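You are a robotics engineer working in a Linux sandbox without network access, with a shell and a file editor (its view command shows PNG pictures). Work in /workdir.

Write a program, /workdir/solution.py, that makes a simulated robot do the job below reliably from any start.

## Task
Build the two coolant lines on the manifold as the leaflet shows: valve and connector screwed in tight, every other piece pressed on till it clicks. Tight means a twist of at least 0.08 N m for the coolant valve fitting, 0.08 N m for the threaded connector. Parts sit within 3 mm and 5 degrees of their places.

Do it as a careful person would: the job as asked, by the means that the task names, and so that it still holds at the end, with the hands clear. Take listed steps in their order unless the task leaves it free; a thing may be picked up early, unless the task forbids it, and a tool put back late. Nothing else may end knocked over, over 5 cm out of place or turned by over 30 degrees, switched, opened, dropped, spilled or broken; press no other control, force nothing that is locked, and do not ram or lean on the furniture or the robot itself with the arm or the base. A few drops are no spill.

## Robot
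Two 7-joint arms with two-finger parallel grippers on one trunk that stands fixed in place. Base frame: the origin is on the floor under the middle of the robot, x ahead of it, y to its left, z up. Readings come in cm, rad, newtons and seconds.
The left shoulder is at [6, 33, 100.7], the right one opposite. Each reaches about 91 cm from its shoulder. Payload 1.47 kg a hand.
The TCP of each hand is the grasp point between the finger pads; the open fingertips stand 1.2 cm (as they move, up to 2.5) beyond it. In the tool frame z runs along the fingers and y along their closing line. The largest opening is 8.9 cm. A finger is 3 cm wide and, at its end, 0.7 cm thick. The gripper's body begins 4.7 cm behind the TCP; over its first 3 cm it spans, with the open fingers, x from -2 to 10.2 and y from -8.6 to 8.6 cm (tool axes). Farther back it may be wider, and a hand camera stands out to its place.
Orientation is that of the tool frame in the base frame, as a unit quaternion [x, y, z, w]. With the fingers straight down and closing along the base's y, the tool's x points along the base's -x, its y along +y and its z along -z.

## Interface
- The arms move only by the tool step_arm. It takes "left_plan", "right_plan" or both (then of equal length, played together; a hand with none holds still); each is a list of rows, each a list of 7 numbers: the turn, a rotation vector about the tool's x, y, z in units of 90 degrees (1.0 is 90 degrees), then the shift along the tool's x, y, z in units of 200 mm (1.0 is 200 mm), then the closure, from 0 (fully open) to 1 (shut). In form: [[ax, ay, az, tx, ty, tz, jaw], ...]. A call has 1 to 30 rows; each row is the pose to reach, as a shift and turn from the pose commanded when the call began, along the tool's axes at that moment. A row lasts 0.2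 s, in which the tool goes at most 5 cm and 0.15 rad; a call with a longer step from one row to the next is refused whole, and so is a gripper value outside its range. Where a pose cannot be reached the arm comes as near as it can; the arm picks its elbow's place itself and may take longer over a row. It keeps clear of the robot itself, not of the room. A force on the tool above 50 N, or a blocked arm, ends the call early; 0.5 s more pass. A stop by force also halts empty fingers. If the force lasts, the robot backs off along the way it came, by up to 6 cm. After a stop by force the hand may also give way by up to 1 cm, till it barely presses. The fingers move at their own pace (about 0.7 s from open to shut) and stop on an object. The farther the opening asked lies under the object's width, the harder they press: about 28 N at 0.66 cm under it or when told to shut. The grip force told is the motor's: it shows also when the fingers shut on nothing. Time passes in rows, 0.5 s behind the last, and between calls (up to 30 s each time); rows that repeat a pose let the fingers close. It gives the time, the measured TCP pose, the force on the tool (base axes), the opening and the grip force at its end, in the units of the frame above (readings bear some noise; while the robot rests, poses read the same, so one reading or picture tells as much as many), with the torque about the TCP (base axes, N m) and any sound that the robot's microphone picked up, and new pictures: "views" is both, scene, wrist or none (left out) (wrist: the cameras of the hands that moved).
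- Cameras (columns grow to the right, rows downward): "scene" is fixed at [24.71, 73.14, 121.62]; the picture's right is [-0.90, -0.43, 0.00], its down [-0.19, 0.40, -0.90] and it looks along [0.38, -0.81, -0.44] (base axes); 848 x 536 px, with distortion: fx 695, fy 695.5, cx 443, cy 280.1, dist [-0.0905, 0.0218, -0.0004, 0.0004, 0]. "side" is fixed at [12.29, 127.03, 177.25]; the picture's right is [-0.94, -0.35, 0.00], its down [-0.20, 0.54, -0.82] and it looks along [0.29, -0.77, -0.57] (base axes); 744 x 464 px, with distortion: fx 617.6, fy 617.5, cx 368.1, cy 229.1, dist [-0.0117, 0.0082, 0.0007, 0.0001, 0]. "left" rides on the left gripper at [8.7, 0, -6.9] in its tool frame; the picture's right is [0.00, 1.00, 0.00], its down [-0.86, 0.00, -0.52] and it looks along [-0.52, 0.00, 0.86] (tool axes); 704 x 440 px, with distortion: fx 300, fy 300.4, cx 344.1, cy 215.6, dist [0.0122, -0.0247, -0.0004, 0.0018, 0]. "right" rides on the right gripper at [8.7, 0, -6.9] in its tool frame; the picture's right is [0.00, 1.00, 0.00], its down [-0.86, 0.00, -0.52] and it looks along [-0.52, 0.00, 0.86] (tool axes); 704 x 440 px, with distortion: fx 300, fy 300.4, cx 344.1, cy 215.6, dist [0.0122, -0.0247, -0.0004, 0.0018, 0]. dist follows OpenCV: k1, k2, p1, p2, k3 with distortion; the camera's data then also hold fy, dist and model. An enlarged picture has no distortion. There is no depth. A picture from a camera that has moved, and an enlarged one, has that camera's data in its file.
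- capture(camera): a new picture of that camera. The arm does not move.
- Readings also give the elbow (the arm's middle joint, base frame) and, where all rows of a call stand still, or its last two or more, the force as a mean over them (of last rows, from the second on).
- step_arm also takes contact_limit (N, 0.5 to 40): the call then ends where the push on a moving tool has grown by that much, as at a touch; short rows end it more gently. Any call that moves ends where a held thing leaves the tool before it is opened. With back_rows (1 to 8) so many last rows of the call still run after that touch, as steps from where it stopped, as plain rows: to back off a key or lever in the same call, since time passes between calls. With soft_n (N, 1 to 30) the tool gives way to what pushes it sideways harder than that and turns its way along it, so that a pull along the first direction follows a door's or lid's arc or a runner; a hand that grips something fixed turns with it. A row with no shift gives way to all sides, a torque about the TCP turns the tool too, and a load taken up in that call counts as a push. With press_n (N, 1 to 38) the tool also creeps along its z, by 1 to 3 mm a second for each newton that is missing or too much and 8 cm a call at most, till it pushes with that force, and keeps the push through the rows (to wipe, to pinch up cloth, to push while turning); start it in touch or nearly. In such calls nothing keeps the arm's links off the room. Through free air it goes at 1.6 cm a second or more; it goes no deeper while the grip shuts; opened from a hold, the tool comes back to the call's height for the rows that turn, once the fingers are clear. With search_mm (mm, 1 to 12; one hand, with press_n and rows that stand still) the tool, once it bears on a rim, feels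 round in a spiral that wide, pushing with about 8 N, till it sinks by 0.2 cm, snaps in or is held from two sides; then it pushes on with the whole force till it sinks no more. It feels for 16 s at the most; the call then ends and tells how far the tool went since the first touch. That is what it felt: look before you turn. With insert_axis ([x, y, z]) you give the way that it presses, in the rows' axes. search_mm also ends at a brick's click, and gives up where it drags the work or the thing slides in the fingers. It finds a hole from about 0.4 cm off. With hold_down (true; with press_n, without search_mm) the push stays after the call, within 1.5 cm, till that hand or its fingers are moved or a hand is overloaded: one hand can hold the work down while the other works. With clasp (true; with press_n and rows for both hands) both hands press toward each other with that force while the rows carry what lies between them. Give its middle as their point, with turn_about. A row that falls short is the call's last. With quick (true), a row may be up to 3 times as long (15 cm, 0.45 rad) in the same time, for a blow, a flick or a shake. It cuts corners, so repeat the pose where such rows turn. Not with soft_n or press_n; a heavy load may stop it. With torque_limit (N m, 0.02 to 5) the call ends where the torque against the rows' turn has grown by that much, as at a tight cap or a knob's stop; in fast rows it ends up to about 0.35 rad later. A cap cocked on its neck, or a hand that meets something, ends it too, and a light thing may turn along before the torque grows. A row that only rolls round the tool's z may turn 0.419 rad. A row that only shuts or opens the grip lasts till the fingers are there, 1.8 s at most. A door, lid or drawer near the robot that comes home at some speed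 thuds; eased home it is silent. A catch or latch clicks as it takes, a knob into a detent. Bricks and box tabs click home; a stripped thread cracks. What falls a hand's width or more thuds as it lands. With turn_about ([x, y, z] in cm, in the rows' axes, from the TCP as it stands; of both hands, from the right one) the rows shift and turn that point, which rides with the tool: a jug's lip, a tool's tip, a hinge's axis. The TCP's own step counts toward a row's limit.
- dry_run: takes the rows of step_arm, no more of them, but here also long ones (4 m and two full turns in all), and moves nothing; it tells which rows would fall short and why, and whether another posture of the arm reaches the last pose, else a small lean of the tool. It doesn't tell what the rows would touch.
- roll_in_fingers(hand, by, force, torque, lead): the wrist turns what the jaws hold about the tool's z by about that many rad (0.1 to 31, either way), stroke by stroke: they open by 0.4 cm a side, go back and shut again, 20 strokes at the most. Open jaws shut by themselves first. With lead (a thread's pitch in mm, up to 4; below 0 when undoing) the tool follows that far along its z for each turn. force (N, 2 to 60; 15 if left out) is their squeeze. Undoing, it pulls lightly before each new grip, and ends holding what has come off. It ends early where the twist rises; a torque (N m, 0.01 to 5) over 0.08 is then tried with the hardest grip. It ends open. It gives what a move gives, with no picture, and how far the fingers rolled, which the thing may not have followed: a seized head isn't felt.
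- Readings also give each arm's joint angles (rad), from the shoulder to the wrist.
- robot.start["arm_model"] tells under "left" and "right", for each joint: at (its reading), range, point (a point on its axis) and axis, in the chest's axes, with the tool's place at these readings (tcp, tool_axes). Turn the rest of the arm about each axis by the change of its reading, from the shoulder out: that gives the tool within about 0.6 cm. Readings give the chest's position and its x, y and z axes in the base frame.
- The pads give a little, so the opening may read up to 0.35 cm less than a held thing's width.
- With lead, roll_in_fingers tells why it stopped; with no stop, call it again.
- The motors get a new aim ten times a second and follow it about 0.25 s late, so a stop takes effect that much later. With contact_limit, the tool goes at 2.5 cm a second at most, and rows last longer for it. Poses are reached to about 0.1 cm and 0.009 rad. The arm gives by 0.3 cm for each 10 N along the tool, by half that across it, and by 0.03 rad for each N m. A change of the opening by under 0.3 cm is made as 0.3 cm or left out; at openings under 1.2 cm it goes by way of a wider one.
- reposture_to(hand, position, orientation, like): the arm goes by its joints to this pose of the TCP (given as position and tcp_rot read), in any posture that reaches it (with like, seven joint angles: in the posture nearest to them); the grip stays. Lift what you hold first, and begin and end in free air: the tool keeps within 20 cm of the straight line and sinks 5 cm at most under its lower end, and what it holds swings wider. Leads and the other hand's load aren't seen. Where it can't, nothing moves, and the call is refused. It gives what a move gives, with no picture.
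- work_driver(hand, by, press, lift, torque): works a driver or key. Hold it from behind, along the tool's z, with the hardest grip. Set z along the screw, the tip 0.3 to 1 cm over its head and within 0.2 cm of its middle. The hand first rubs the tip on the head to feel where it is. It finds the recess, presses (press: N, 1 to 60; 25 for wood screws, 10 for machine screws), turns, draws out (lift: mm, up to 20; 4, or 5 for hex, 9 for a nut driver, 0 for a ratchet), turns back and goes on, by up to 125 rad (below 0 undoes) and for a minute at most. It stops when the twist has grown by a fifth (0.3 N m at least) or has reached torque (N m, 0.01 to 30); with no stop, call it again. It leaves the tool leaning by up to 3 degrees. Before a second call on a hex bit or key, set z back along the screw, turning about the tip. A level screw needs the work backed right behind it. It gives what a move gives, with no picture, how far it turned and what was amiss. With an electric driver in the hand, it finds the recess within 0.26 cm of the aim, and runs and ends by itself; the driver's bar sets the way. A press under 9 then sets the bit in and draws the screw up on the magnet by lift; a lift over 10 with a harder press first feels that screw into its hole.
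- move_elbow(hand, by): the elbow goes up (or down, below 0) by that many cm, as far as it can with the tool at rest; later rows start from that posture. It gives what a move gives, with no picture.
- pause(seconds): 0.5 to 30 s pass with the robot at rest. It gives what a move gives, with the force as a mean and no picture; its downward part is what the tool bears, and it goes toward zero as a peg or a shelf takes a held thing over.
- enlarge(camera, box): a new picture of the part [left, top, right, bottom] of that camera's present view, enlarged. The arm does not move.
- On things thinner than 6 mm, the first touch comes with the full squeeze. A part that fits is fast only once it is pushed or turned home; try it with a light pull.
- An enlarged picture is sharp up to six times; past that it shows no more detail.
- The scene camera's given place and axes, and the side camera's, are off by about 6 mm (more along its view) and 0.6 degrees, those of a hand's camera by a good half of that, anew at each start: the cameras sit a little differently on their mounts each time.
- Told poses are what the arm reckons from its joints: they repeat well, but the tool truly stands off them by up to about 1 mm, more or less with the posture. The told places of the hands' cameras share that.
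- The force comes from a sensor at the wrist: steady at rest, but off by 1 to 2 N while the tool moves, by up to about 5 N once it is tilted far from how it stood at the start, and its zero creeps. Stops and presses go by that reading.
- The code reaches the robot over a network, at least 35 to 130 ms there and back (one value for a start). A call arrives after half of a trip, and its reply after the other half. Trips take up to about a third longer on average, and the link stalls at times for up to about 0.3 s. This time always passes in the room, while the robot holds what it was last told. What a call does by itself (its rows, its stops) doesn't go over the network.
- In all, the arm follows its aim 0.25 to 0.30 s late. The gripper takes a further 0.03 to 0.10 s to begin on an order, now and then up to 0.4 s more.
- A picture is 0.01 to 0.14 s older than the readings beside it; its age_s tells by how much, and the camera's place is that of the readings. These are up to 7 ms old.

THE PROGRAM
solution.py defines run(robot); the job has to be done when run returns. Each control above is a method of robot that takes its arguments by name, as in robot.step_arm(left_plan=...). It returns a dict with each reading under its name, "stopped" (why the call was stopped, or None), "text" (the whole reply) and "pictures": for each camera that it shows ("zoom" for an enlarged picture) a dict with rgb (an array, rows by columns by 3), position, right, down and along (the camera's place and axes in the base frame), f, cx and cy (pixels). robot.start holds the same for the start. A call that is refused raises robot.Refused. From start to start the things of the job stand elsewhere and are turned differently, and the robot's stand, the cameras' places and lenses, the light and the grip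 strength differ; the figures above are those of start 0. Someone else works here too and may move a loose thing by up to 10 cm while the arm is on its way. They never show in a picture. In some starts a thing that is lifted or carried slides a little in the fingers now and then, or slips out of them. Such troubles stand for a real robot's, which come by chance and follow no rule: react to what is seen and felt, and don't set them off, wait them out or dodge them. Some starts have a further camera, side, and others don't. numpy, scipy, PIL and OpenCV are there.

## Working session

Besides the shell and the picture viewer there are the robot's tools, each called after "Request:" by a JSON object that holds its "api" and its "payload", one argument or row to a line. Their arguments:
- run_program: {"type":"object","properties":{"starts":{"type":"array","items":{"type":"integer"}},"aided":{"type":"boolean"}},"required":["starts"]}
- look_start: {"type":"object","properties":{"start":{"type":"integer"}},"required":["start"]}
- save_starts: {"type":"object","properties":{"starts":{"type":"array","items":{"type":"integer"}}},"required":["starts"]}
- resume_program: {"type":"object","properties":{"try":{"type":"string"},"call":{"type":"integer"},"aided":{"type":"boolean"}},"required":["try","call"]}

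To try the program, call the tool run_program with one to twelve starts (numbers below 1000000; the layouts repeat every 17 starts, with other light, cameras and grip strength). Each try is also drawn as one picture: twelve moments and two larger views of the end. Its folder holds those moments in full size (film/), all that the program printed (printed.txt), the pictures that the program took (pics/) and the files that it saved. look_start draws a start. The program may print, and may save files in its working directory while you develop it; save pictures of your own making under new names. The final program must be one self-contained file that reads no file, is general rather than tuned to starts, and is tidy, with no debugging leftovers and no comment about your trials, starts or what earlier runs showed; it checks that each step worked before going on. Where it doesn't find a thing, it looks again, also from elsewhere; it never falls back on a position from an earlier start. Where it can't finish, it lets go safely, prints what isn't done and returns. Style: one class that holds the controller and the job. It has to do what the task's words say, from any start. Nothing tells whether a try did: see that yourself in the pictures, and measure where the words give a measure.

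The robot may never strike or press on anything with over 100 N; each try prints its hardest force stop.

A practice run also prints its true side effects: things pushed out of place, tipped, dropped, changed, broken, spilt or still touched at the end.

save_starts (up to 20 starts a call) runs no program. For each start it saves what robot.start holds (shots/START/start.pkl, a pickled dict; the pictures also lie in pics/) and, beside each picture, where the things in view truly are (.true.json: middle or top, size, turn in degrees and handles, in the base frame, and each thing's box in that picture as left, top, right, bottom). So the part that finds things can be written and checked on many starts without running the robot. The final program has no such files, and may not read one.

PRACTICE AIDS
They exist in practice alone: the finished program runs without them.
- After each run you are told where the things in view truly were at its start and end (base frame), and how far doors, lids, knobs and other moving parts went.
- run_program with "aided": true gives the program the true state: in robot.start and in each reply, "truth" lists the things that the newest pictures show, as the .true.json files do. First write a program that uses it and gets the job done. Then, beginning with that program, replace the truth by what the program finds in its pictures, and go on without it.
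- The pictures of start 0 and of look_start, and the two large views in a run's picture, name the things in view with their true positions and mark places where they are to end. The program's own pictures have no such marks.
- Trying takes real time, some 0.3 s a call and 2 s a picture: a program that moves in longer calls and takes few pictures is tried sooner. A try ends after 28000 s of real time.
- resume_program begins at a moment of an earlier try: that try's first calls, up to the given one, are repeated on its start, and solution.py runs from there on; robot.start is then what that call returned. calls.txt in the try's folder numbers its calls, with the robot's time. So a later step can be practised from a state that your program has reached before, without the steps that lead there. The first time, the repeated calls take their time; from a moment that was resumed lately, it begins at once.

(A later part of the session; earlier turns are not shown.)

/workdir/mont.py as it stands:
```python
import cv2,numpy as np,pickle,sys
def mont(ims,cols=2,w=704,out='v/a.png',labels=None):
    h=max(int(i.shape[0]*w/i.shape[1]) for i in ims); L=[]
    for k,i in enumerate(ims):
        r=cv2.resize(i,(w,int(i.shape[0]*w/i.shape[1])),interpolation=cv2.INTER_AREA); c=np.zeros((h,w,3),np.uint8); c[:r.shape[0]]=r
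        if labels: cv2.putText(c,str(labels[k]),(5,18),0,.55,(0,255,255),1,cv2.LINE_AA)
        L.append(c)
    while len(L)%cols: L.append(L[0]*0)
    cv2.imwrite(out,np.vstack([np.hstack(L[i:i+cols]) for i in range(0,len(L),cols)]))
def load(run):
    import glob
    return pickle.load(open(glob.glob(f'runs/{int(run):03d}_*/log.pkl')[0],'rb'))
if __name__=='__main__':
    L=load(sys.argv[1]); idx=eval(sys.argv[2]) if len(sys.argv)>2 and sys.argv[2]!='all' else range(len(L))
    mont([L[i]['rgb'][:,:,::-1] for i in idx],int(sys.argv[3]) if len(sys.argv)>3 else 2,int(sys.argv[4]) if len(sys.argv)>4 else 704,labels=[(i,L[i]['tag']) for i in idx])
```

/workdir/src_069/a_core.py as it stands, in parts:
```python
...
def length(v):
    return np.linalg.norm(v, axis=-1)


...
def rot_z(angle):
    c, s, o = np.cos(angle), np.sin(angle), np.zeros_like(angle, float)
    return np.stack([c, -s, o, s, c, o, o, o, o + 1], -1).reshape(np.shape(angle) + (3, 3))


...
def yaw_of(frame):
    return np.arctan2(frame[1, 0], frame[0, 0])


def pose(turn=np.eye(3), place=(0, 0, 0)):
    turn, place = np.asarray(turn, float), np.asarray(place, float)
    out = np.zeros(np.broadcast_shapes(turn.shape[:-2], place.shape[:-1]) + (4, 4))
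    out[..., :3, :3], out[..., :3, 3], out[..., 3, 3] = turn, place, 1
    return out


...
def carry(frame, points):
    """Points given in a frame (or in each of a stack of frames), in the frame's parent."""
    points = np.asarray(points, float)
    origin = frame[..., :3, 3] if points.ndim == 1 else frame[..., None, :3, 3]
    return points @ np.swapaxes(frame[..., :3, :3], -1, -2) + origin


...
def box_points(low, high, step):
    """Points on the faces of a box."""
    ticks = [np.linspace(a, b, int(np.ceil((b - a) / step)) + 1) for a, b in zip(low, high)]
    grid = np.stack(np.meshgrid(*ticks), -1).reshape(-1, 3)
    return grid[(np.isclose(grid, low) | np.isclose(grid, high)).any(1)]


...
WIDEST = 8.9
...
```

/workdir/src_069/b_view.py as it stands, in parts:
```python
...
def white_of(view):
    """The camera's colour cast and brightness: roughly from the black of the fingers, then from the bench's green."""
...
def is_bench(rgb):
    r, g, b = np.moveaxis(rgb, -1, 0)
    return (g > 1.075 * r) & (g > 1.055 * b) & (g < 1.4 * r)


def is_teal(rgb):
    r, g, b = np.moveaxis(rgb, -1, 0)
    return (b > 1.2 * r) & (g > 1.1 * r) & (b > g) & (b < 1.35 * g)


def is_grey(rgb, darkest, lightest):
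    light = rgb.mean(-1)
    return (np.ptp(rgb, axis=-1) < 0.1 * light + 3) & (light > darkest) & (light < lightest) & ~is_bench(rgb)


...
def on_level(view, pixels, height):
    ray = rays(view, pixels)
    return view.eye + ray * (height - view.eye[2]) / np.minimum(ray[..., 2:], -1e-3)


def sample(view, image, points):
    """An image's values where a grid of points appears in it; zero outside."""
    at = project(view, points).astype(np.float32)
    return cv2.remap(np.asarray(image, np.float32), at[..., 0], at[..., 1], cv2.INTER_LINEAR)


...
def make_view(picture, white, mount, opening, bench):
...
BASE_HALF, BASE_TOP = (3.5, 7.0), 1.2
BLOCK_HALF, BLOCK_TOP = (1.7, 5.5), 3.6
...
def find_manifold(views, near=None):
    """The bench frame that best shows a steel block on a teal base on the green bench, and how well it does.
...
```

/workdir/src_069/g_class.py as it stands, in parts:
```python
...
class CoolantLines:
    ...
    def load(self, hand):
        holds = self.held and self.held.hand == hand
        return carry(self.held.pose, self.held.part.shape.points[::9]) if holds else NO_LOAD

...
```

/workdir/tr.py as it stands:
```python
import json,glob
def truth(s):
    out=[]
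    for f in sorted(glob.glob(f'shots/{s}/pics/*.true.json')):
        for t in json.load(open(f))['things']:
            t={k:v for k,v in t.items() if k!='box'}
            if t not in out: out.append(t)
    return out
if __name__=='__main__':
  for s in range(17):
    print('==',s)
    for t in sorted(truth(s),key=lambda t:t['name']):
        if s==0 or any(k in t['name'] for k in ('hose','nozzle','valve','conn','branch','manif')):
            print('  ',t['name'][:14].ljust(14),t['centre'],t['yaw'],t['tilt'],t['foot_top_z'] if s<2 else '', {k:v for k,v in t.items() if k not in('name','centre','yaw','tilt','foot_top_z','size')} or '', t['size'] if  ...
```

```bash
cd /workdir && cat dev.py | head -50; cat runs/072_start93/pics/002_left.json; cat > z1.py <<'E'
from an import *
import json,glob
def first_views(run,s):
    out=[]
    for f in sorted(glob.glob(f'runs/{run:03d}_start{s}/pics/0[01]*.json')):
        if not f.endswith(('left.json','right.json')): continue
        j=json.load(open(f)); j['rgb']=cv2.imread(f[:-4]+'png')[:,:,::-1]; j['hand']=f.split('_')[-1][:-5]; out.append(j)
    return out
if __name__=='__main__':
    P=first_views(72,93); print([ (p['hand'],list(p)) for p in P[:1]])
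    mont([np.ascontiguousarray(p['rgb'][:,:,::-1]) for p in P],3,600)
E
python z1.py
```

```text
import pickle,sys,time,glob,json,numpy as np
np.set_printoptions(precision=3,suppress=True,linewidth=160)
from tr import truth
from mont import mont
def src(pat='src/*.py'): return ''.join(open(f).read() for f in sorted(glob.glob(pat)))
def start(s): return pickle.load(open(f'shots/{s}/start.pkl','rb'))
class Mock:
    """ideal arm, no pictures"""
    def __init__(s,st,G): s.start=st; s.G=G; s.arms={h:G['arm_geometry'](st,h) for h in('left','right')}; s.n=0
    def reposture_to(s,hand,position,orientation,like):
        s.n+=1; return {'stopped':None,hand+'_position':position,hand+'_tcp_rot':orientation,hand+'_joint angles':like}
    def step_arm(s,**k): return {'stopped':None}
    def enlarge(s,camera,box): return {'pictures':{'zoom':s.start['pictures'][camera]}}
    Refused=RuntimeError
def log(run,s): return pickle.load(open(f'runs/{run:03d}_start{s}/log.pkl','rb'))
class Mock2(Mock):
    """min-norm arm"""
    def bind(s,c): s.c=c; s.rows=0; s.el=[]
    def reply(s,h,q):
        G=s.G; T=G['forward'](s.arms[h],q)[0]
        return {'stopped':None,'text':'',h+'_position':T[:3,3],h+'_tcp_rot':G['Rotation'].from_matrix(T[:3,:3]).as_quat(),h+'_joint angles':q}
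    def step_arm(s,**k):
        G=s.G; h='left' if 'left_plan' in k else 'right'; R=np.array(k[h+'_plan']); s.rows+=len(R); s.n+=1
        T=s.c.aim[h]@G['pose'](G['rot'](R[:,:3]*np.pi/2),R[:,3:6]*20); A=np.concatenate([s.c.aim[h][None],T]); d,a=G['apart'](A[:-1],A[1:]); assert d.max()<5 and a.max()<0.15 and len(R)<=30,(d.max(),a.max())
        return s.reply(h,_follow(G,s.arms[h],s.c.joints(h),np.concatenate([T,T[-1:]]))[-1])
    def move_elbow(s,hand,by):
        G=s.G; arm=s.arms[hand]; q=s.c.joints(hand); T=G['forward'](arm,q)[0]; z=lambda q:G['forward'](arm,q)[1][...,0,2]; goal=z(q)+by; s.el.append(round(by,1))
        for _ in range(100):
            g=(z(q+1e-4*np.eye(7))-z(q)); n=_follow(G,arm,q+0.05*np.sign(by)*g/np.linalg.norm(g),[T])[-1]-q
            p=_follow(G,arm,q+0.03*n/np.linalg.norm(n),[T])[-1]
            if (z(p)-z(q))*by<=0 or (goal-z(q))*by<=0: break
            q=p
        return s.reply(hand,q)
def _follow(G,arm,q,T):
    for t in T: q=G['steer'](arm,q[None],t[None],4)[0]
    return [q]
{"position": [31.86, 20.11, 112.59], "right": [-0.3922, 0.9199, -0.0015], "down": [0.7862, 0.3361, 0.5187], "along": [0.4776, 0.2023, -0.8549], "f": 300.0, "cx": 344.1, "cy": 215.6, "fy": 300.4, "dist": [0.0122, -0.0247, -0.0004, 0.0018, 0], "model": "radial", "age_s": 0.036}[('left', ['position', 'right', 'down', 'along', 'f', 'cx', 'cy', 'fy', 'dist', 'model', 'age_s', 'rgb', 'hand'])]
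```

View /workdir/v/a.png

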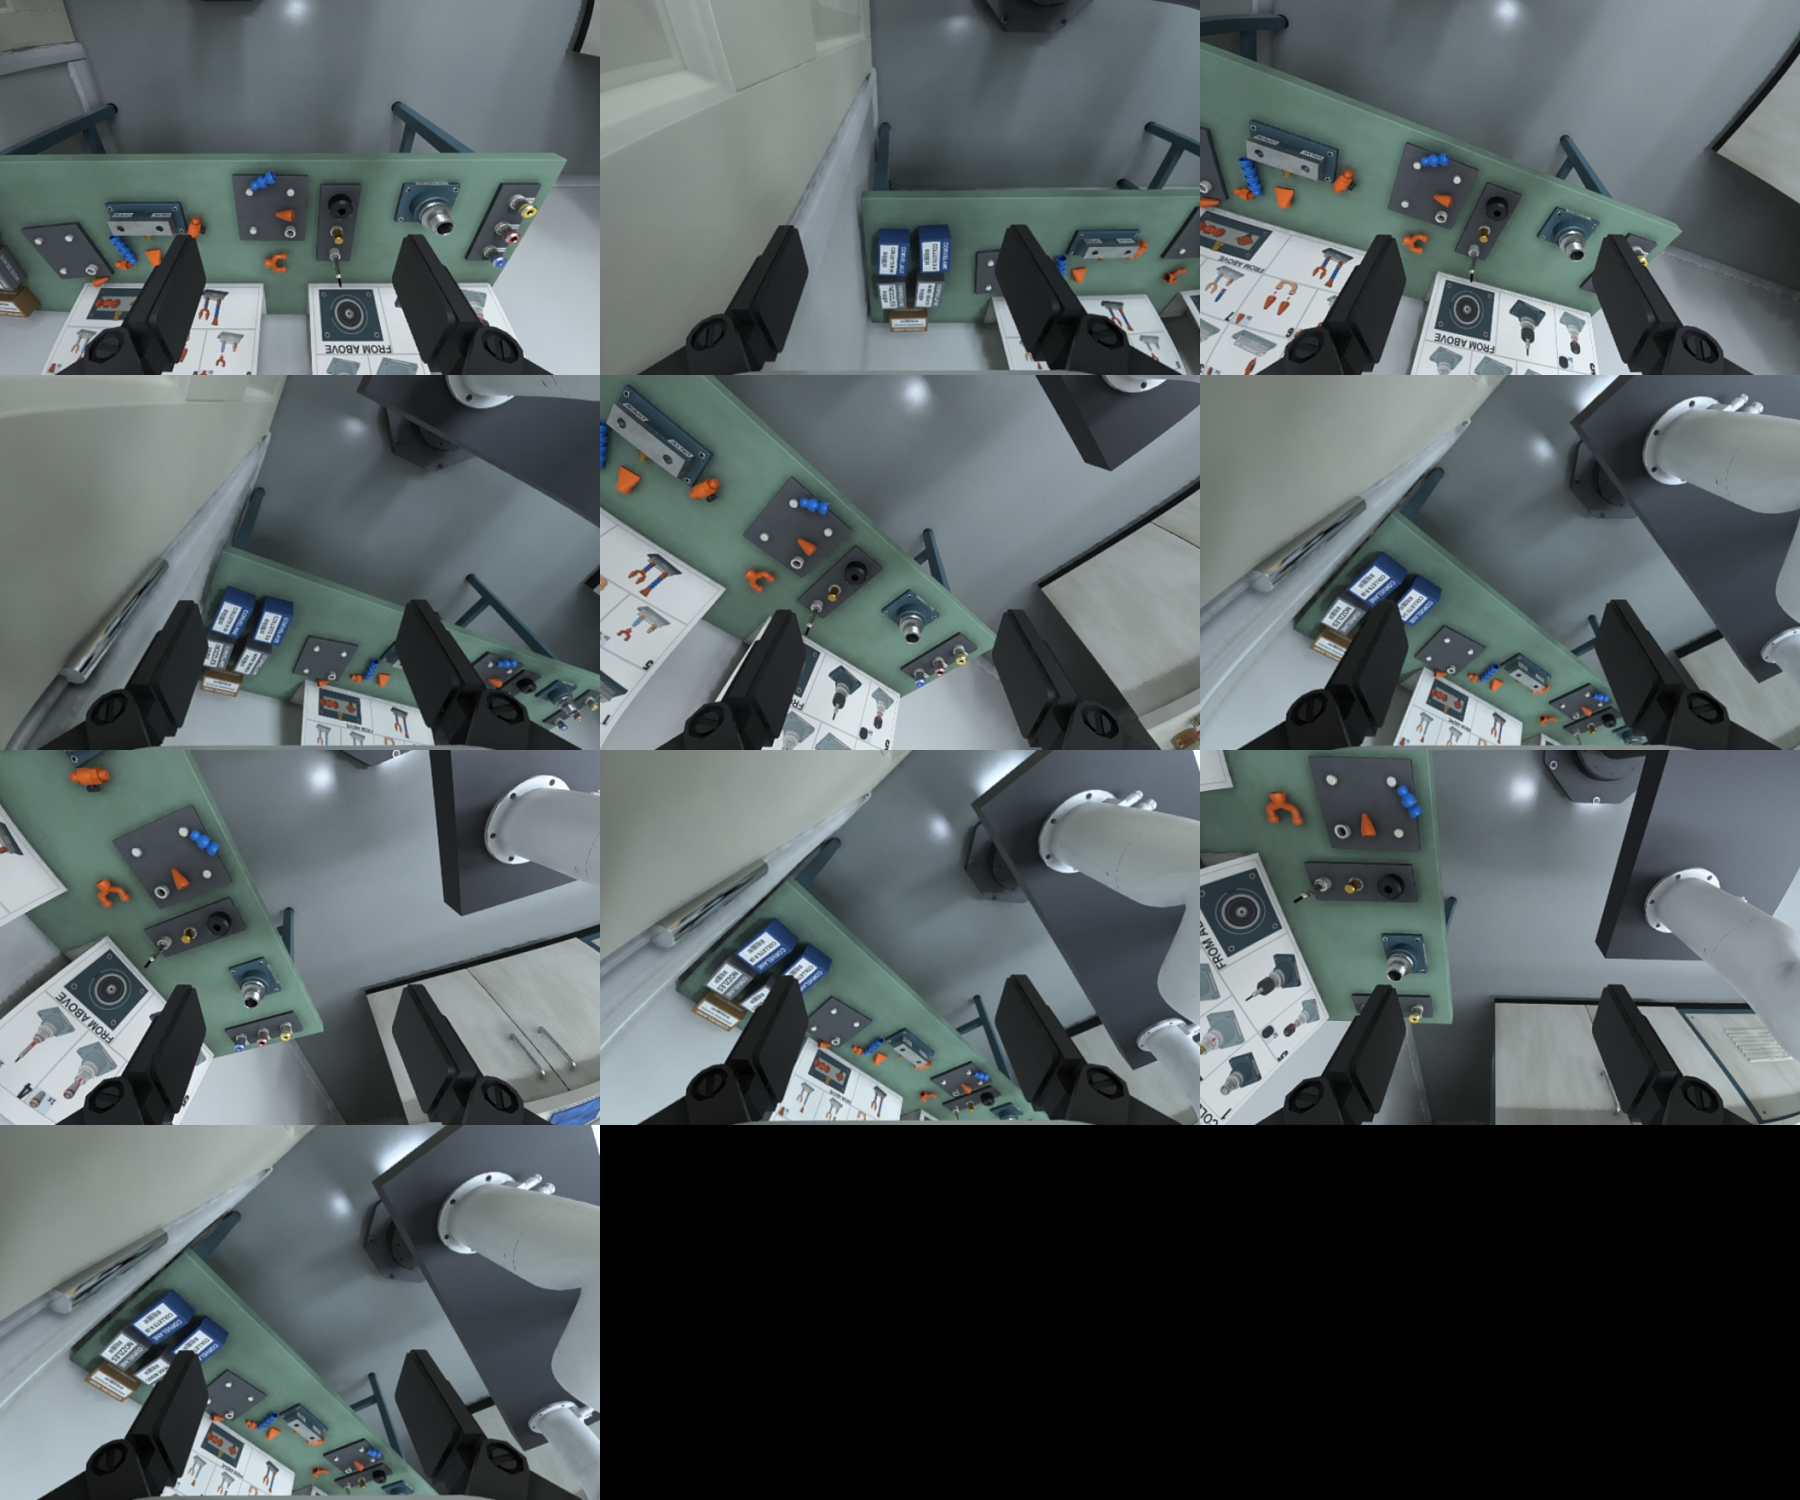

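```bash
cd /workdir && cat > z2.py <<'E'
from z1 import *
def views_of(run,s):
    P=first_views(run,s); W={}
    for p in P:
        if p['hand'] not in W: W[p['hand']]=white_of(make_view(p,1,np.zeros(6),WIDEST,pose()))
    return [make_view(p,W[p['hand']],np.zeros(6),8.88,pose()) for p in P],W
if __name__=='__main__':
    vs,W=views_of(72,93); print(W)
    for n in (6,10):
        b,sc=find_manifold(vs[:n]); print(n,sc,b[:3,3],np.degrees(yaw_of(b[:3,:3])))
        print('  true',find_manifold(vs[:n],pose(np.eye(3),(62,-4.8,72)))[1], find_manifold(vs[:n],pose(np.eye(3),(62,-4.8,72)))[0][:3,3])
    ims=[]
    for v in vs[:6]:
        im=np.clip(v.rgb*1.2,0,255).astype(np.uint8)[:,:,::-1].copy()
        m=im.copy()*0; m[is_grey(v.soft,85,300)]=(200,200,200); m[is_teal(v.soft)]=(255,120,0); m[is_bench(v.soft)]=(0,160,0); m[~v.open]=(0,0,90)
        ims+=[im,m]
    mont(ims,4,480)
E
python z2.py
```

```text
{'left': array([1.041, 1.142, 1.192], dtype=float32), 'right': array([0.966, 1.085, 1.141], dtype=float32)}
6 0.54638517 [62.942 -5.593 70.2  ] 6.79822362462236
  true 0.54756904 [63.  -5.4 70.2]
10 0.59959054 [ 64.504 -51.955  69.4  ] -92.79511987332813
  true 0.566631 [62.  -4.8 70.4]
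```

View /workdir/v/a.png

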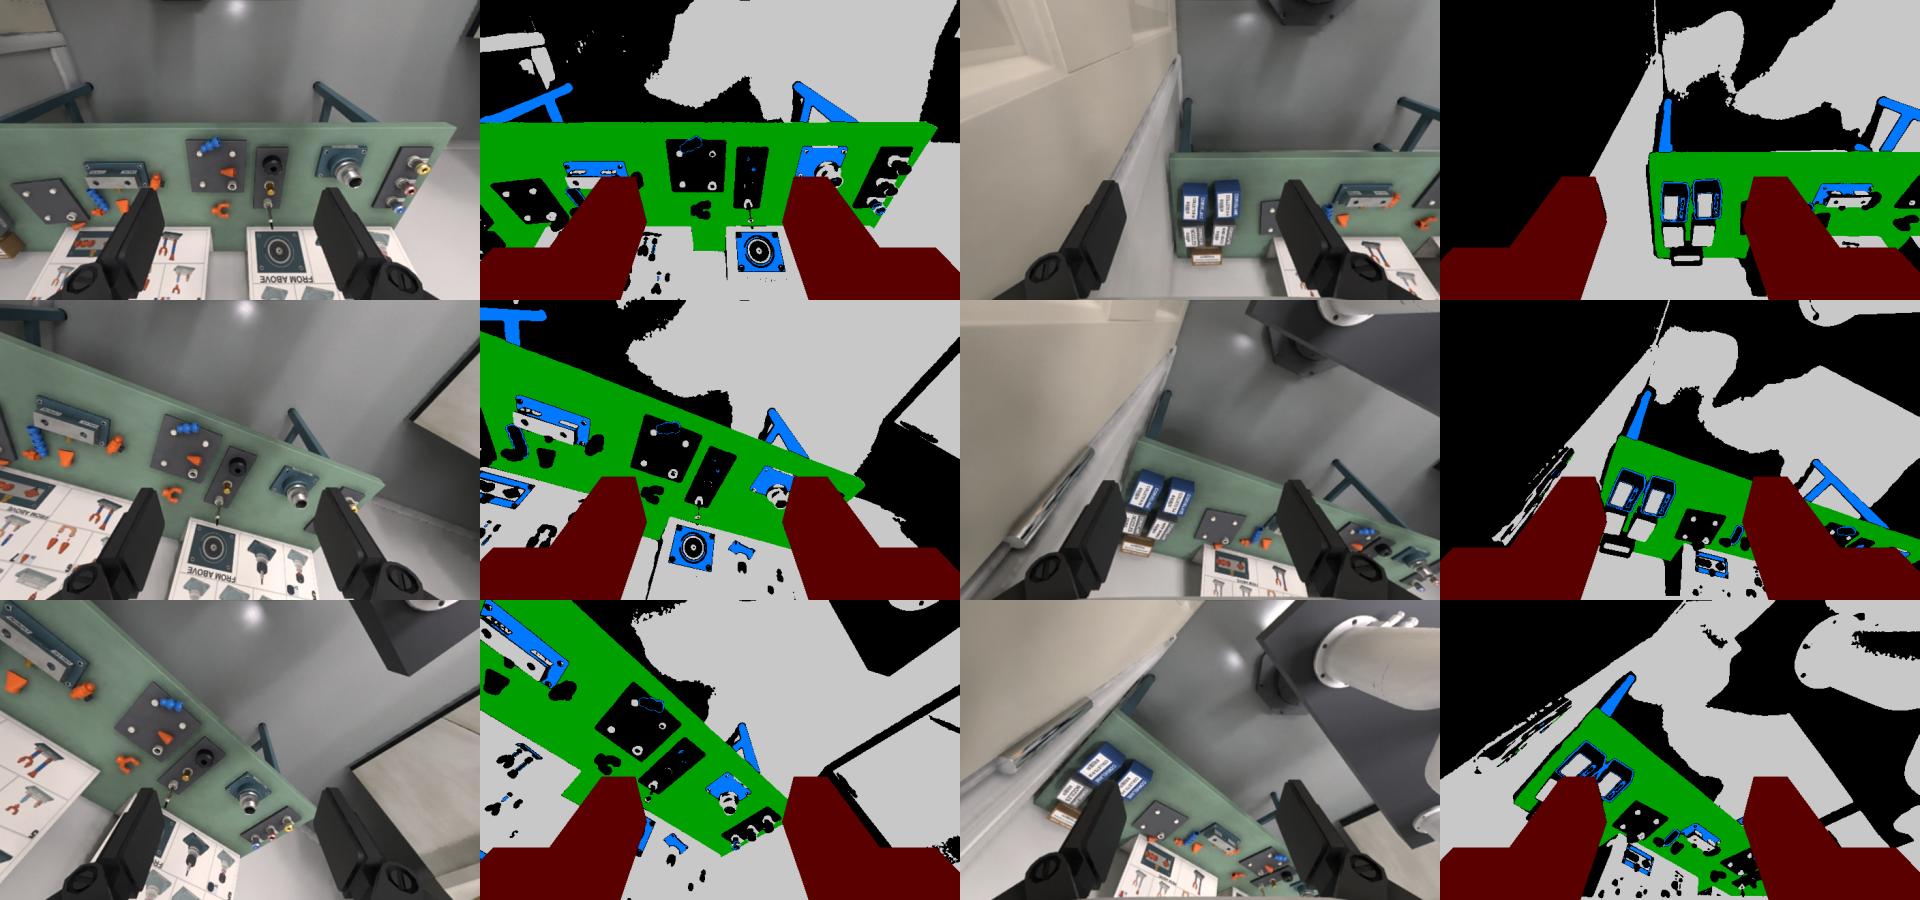

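```bash
cd /workdir && cat > z3.py <<'E'
from z2 import *
import os,re
def cands(views,variant):
    def outline(half, height):
        points = box_points((-half[0], -half[1], -9), (half[0], half[1], 9), 1.5)
        return points[points[:, 2] == 0] + height * Z
    marks = [box_points((-1.3, -5.1, BLOCK_TOP), (1.3, 5.1, BLOCK_TOP), 1.5), outline((3.0, 6.6), BASE_TOP), outline((4.4, 7.9), 0)]
    def teal(v):
        m=is_teal(v.soft)
        if variant>=1: m=cv2.morphologyEx(m.astype(np.uint8),cv2.MORPH_OPEN,np.ones((4,4),np.uint8) if variant==2 else np.ones((3,3),np.uint8))>0
        if variant==3:
            r,g,b=np.moveaxis(v.soft,-1,0)
            m=is_teal(v.soft)&(cv2.dilate(((b>1.5*g)&(b>1.5*r)).astype(np.uint8),np.ones((7,7),np.uint8))==0)
        return m
    maps = [[cv2.GaussianBlur((mask & view.open).astype(np.float32), (0, 0), 1)
             for mask in (is_grey(view.soft, 85, 300), teal(view), is_bench(view.soft))] for view in views]
    def best_of(frames):
        score = 1.0
        for i, weight in enumerate((0.5, 0.25, 0.25)):
            points = carry(frames, marks[i])
            score = score * (sum(sample(view, images[i], points).mean(1) for view, images in zip(views, maps))
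                             / (sum(sample(view, view.open, points).mean(1) for view in views) + 0.3)) ** weight
        return score.max(), frames[score.argmax()]
    found=[]
    for view, (steel, tl, _) in zip(views, maps):
        spots = np.argwhere((steel[::3, ::3] > 0.8) & (cv2.blur(tl, (41, 41))[::3, ::3] > 0.12))[:, ::-1] * 3
        spots = spots[::len(spots) // 200 + 1]
        for height in np.arange(61, 90, 4.0) if len(spots) else ():
            places = on_level(view, spots, height + BLOCK_TOP) - BLOCK_TOP * Z
            headings = np.arctan2(places[:, 1], places[:, 0]) + np.radians(np.arange(-80, 81, 10))[:, None]
            F=pose(rot_z(headings), places)
            near=length(places[:,:2]-TRUE[0][:2])<12
            for m in (near,~near):
                if m.any(): found.append((m is near,*best_of(F[:,m].reshape(-1, 4, 4))))
    out=[]
    steps = np.array(list(product(range(-2, 3), range(-2, 3), range(-2, 3), (-1, 0, 1))))
    for k in (True,False):
        c=[f for f in found if f[0]==k]
        if not c: out+=[0,0]; continue
        _,score,best=max(c,key=lambda f:f[1]); s0=score
        for size in (1.6, 0.8, 0.4, 0.2):
            score, best = best_of(pose(rot_z(0.07 * size * steps[:, 3]) @ best[:3, :3], best[:3, 3] + size * steps[:, :3]))
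        if not k and length(best[:2,3]-TRUE[0][:2])<6: score=-score
        out+=[s0,score]
    return out
TRUE=[None]
LAY={}
def one(a):
    run,s=a; vs,W=views_of(run,s); TRUE[0]=LAY[s%17]
    return s,len(vs),[np.round(cands(vs[:6],v),2).tolist() for v in VAR]
VAR=eval(sys.argv[1]) if len(sys.argv)>1 else [0]
if __name__=='__main__':
    for s in range(88,100):
        if s!=93: LAY[s%17]=log(72,s)['snaps'][0][2]['right'][:3,3]
    for s in range(76,88):
        if s%17 not in LAY: LAY[s%17]=log(68,s)['snaps'][0][2]['right'][:3,3]
    pickle.dump(LAY,open('/tmp/lay.pkl','wb')); print({k:v.round(1).tolist() for k,v in LAY.items()})
    from multiprocessing import Pool
    for r in Pool(2).imap(one,[(72,s) for s in range(88,100)]+[(68,s) for s in range(76,88)]): print(r,flush=True)
E
export OMP_NUM_THREADS=1 OPENBLAS_NUM_THREADS=1; time python z3.py '[0,1,2,3]'
```

```text
{3: [61.9, -9.8, 72.0], 4: [51.1, -36.6, 71.9], 5: [67.0, -4.8, 71.9], 6: [51.1, -36.6, 72.0], 7: [51.1, -36.5, 71.9], 9: [51.2, -36.4, 71.8], 10: [67.0, 5.2, 72.0], 11: [62.0, 0.2, 71.9], 12: [61.9, -9.8, 71.9], 13: [62.0, -4.8, 71.9], 14: [67.0, 5.1, 72.0], 8: [62.0, -4.7, 72.0], 15: [67.0, 5.3, 71.9], 16: [62.0, 0.3, 72.0], 0: [62.0, 5.2, 72.1], 1: [66.9, 5.2, 71.9], 2: [62.0, 0.2, 71.9]}
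(88, 6, [[0.7099999785423279, 0.7099999785423279, 0.5099999904632568, 0.5099999904632568], [0.699999988079071, 0.7099999785423279, 0.5099999904632568, 0.5099999904632568], [0.6899999976158142, 0.699999988079071, 0.5099999904632568, 0.5099999904632568], [0.7099999785423279, 0.7099999785423279, 0.5099999904632568, 0.5099999904632568]])
(89, 6, [[0.6600000262260437, 0.699999988079071, 0.5099999904632568, 0.5199999809265137], [0.6499999761581421, 0.6899999976158142, 0.5, 0.5199999809265137], [0.6399999856948853, 0.6700000166893005, 0.5099999904632568, 0.5199999809265137], [0.6600000262260437, 0.699999988079071, 0.5, 0.5199999809265137]])
(90, 6, [[0.5899999737739563, 0.6200000047683716, 0.49000000953674316, 0.5], [0.5799999833106995, 0.6100000143051147, 0.5, 0.5099999904632568], [0.5899999737739563, 0.6100000143051147, 0.5, 0.5], [0.5799999833106995, 0.6100000143051147, 0.5, 0.5099999904632568]])
(91, 6, [[0.6100000143051147, 0.6800000071525574, 0.5299999713897705, 0.550000011920929], [0.6000000238418579, 0.6700000166893005, 0.5199999809265137, 0.550000011920929], [0.6000000238418579, 0.6600000262260437, 0.5299999713897705, 0.550000011920929], [0.6100000143051147, 0.6800000071525574, 0.5299999713897705, 0.550000011920929]])
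(92, 6, [[0.6299999952316284, 0.699999988079071, 0.49000000953674316, 0.5199999809265137], [0.6200000047683716, 0.6899999976158142, 0.47999998927116394, 0.5], [0.6299999952316284, 0.6800000071525574, 0.49000000953674316, 0.5], [0.6299999952316284, 0.699999988079071, 0.49000000953674316, 0.5199999809265137]])
(93, 10, [[0.5299999713897705, 0.550000011920929, 0.5299999713897705, 0.550000011920929], [0.5299999713897705, 0.5400000214576721, 0.5299999713897705, 0.5400000214576721], [0.5299999713897705, 0.5299999713897705, 0.5299999713897705, 0.550000011920929], [0.5299999713897705, 0.5400000214576721, 0.5299999713897705, 0.550000011920929]])
(94, 6, [[0.6700000166893005, 0.6800000071525574, 0.5099999904632568, 0.5299999713897705], [0.6600000262260437, 0.6700000166893005, 0.5099999904632568, 0.5299999713897705], [0.6399999856948853, 0.6600000262260437, 0.5199999809265137, 0.5299999713897705], [0.6700000166893005, 0.6800000071525574, 0.5099999904632568, 0.5299999713897705]])
(95, 6, [[0.6000000238418579, 0.6600000262260437, 0.5199999809265137, 0.5299999713897705], [0.6100000143051147, 0.6499999761581421, 0.5199999809265137, 0.5299999713897705], [0.6100000143051147, 0.6600000262260437, 0.5099999904632568, 0.5199999809265137], [0.6000000238418579, 0.6600000262260437, 0.5199999809265137, 0.5299999713897705]])
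(96, 6, [[0.6600000262260437, 0.699999988079071, 0.49000000953674316, 0.5199999809265137], [0.6499999761581421, 0.699999988079071, 0.47999998927116394, 0.5199999809265137], [0.6600000262260437, 0.699999988079071, 0.49000000953674316, 0.5199999809265137], [0.6600000262260437, 0.699999988079071, 0.49000000953674316, 0.5199999809265137]])
(97, 6, [[0.6899999976158142, 0.7300000190734863, 0.5199999809265137, 0.5400000214576721], [0.6800000071525574, 0.7200000286102295, 0.5099999904632568, 0.5400000214576721], [0.6899999976158142, 0.7099999785423279, 0.5199999809265137, 0.5400000214576721], [0.6899999976158142, 0.7300000190734863, 0.5199999809265137, 0.5400000214576721]])
(98, 6, [[0.6399999856948853, 0.6800000071525574, 0.5, 0.5199999809265137], [0.6299999952316284, 0.6700000166893005, 0.5, 0.5099999904632568], [0.6299999952316284, 0.6700000166893005, 0.5, 0.5099999904632568], [0.6399999856948853, 0.6800000071525574, 0.5, 0.5199999809265137]])
(99, 6, [[0.6299999952316284, 0.6700000166893005, 0.5099999904632568, 0.5099999904632568], [0.6200000047683716, 0.6700000166893005, 0.5, 0.5099999904632568], [0.6200000047683716, 0.6600000262260437, 0.5099999904632568, 0.5099999904632568], [0.6299999952316284, 0.6700000166893005, 0.5099999904632568, 0.5099999904632568]])
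(76, 6, [[0.6399999856948853, 0.699999988079071, 0.5, 0.5099999904632568], [0.6399999856948853, 0.6899999976158142, 0.5, 0.5099999904632568], [0.6299999952316284, 0.6899999976158142, 0.5, 0.5099999904632568], [0.6399999856948853, 0.699999988079071, 0.5, 0.5099999904632568]])
(77, 6, [[0.5899999737739563, 0.7200000286102295, 0.47999998927116394, 0.49000000953674316], [0.5799999833106995, 0.7200000286102295, 0.47999998927116394, 0.49000000953674316], [0.5899999737739563, 0.7200000286102295, 0.4699999988079071, 0.47999998927116394], [0.5899999737739563, 0.7200000286102295, 0.47999998927116394, 0.49000000953674316]])
(78, 10, [[0.6100000143051147, 0.6499999761581421, 0.5199999809265137, 0.5299999713897705], [0.5899999737739563, 0.6499999761581421, 0.5400000214576721, 0.5400000214576721], [0.6200000047683716, 0.6499999761581421, 0.5299999713897705, 0.5400000214576721], [0.6100000143051147, 0.6499999761581421, 0.5199999809265137, 0.5299999713897705]])
(79, 6, [[0.6700000166893005, 0.6899999976158142, 0.5199999809265137, 0.5199999809265137], [0.6600000262260437, 0.6800000071525574, 0.5099999904632568, 0.5199999809265137], [0.6600000262260437, 0.6899999976158142, 0.5099999904632568, 0.5199999809265137], [0.6700000166893005, 0.6899999976158142, 0.5199999809265137, 0.5199999809265137]])
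(80, 6, [[0.6399999856948853, 0.6899999976158142, 0.5099999904632568, 0.5199999809265137], [0.6399999856948853, 0.6899999976158142, 0.5099999904632568, 0.5199999809265137], [0.6299999952316284, 0.6800000071525574, 0.5, 0.5199999809265137], [0.6399999856948853, 0.6700000166893005, 0.5099999904632568, 0.5199999809265137]])
(81, 6, [[0.6600000262260437, 0.699999988079071, 0.5199999809265137, 0.5199999809265137], [0.6499999761581421, 0.6899999976158142, 0.5099999904632568, 0.5299999713897705], [0.6499999761581421, 0.6899999976158142, 0.5199999809265137, 0.5199999809265137], [0.6600000262260437, 0.699999988079071, 0.5099999904632568, 0.5199999809265137]])
(82, 6, [[0.5899999737739563, 0.6399999856948853, 0.49000000953674316, 0.5], [0.5799999833106995, 0.6399999856948853, 0.49000000953674316, 0.5], [0.5799999833106995, 0.6399999856948853, 0.49000000953674316, 0.5], [0.5899999737739563, 0.6399999856948853, 0.49000000953674316, 0.5]])
(83, 6, [[0.5600000023841858, 0.6299999952316284, 0.5099999904632568, 0.5299999713897705], [0.5600000023841858, 0.6299999952316284, 0.5099999904632568, 0.5299999713897705], [0.5600000023841858, 0.6299999952316284, 0.5099999904632568, 0.5299999713897705], [0.5600000023841858, 0.6299999952316284, 0.5099999904632568, 0.5299999713897705]])
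(84, 6, [[0.6700000166893005, 0.7099999785423279, 0.5099999904632568, 0.5299999713897705], [0.6700000166893005, 0.7099999785423279, 0.5099999904632568, 0.5299999713897705], [0.6800000071525574, 0.7099999785423279, 0.5099999904632568, 0.5199999809265137], [0.6700000166893005, 0.7099999785423279, 0.5099999904632568, 0.5299999713897705]])
(85, 6, [[0.5799999833106995, 0.6600000262260437, 0.5099999904632568, 0.5199999809265137], [0.5899999737739563, 0.6600000262260437, 0.5, 0.5199999809265137], [0.6000000238418579, 0.6499999761581421, 0.5, 0.5199999809265137], [0.5799999833106995, 0.6600000262260437, 0.5099999904632568, 0.5199999809265137]])
(86, 6, [[0.6100000143051147, 0.6700000166893005, 0.5, 0.5199999809265137], [0.6100000143051147, 0.6600000262260437, 0.5, 0.5199999809265137], [0.6000000238418579, 0.6600000262260437, 0.5, 0.5199999809265137], [0.5899999737739563, 0.6700000166893005, 0.5, 0.5199999809265137]])
(87, 6, [[0.5699999928474426, 0.699999988079071, 0.5099999904632568, 0.5299999713897705], [0.5699999928474426, 0.6899999976158142, 0.5099999904632568, 0.5299999713897705], [0.5600000023841858, 0.6899999976158142, 0.5099999904632568, 0.5299999713897705], [0.5699999928474426, 0.6899999976158142, 0.5099999904632568, 0.5299999713897705]])
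real	7m48.235s
user	14m34.454s
sys	0m10.889s
```

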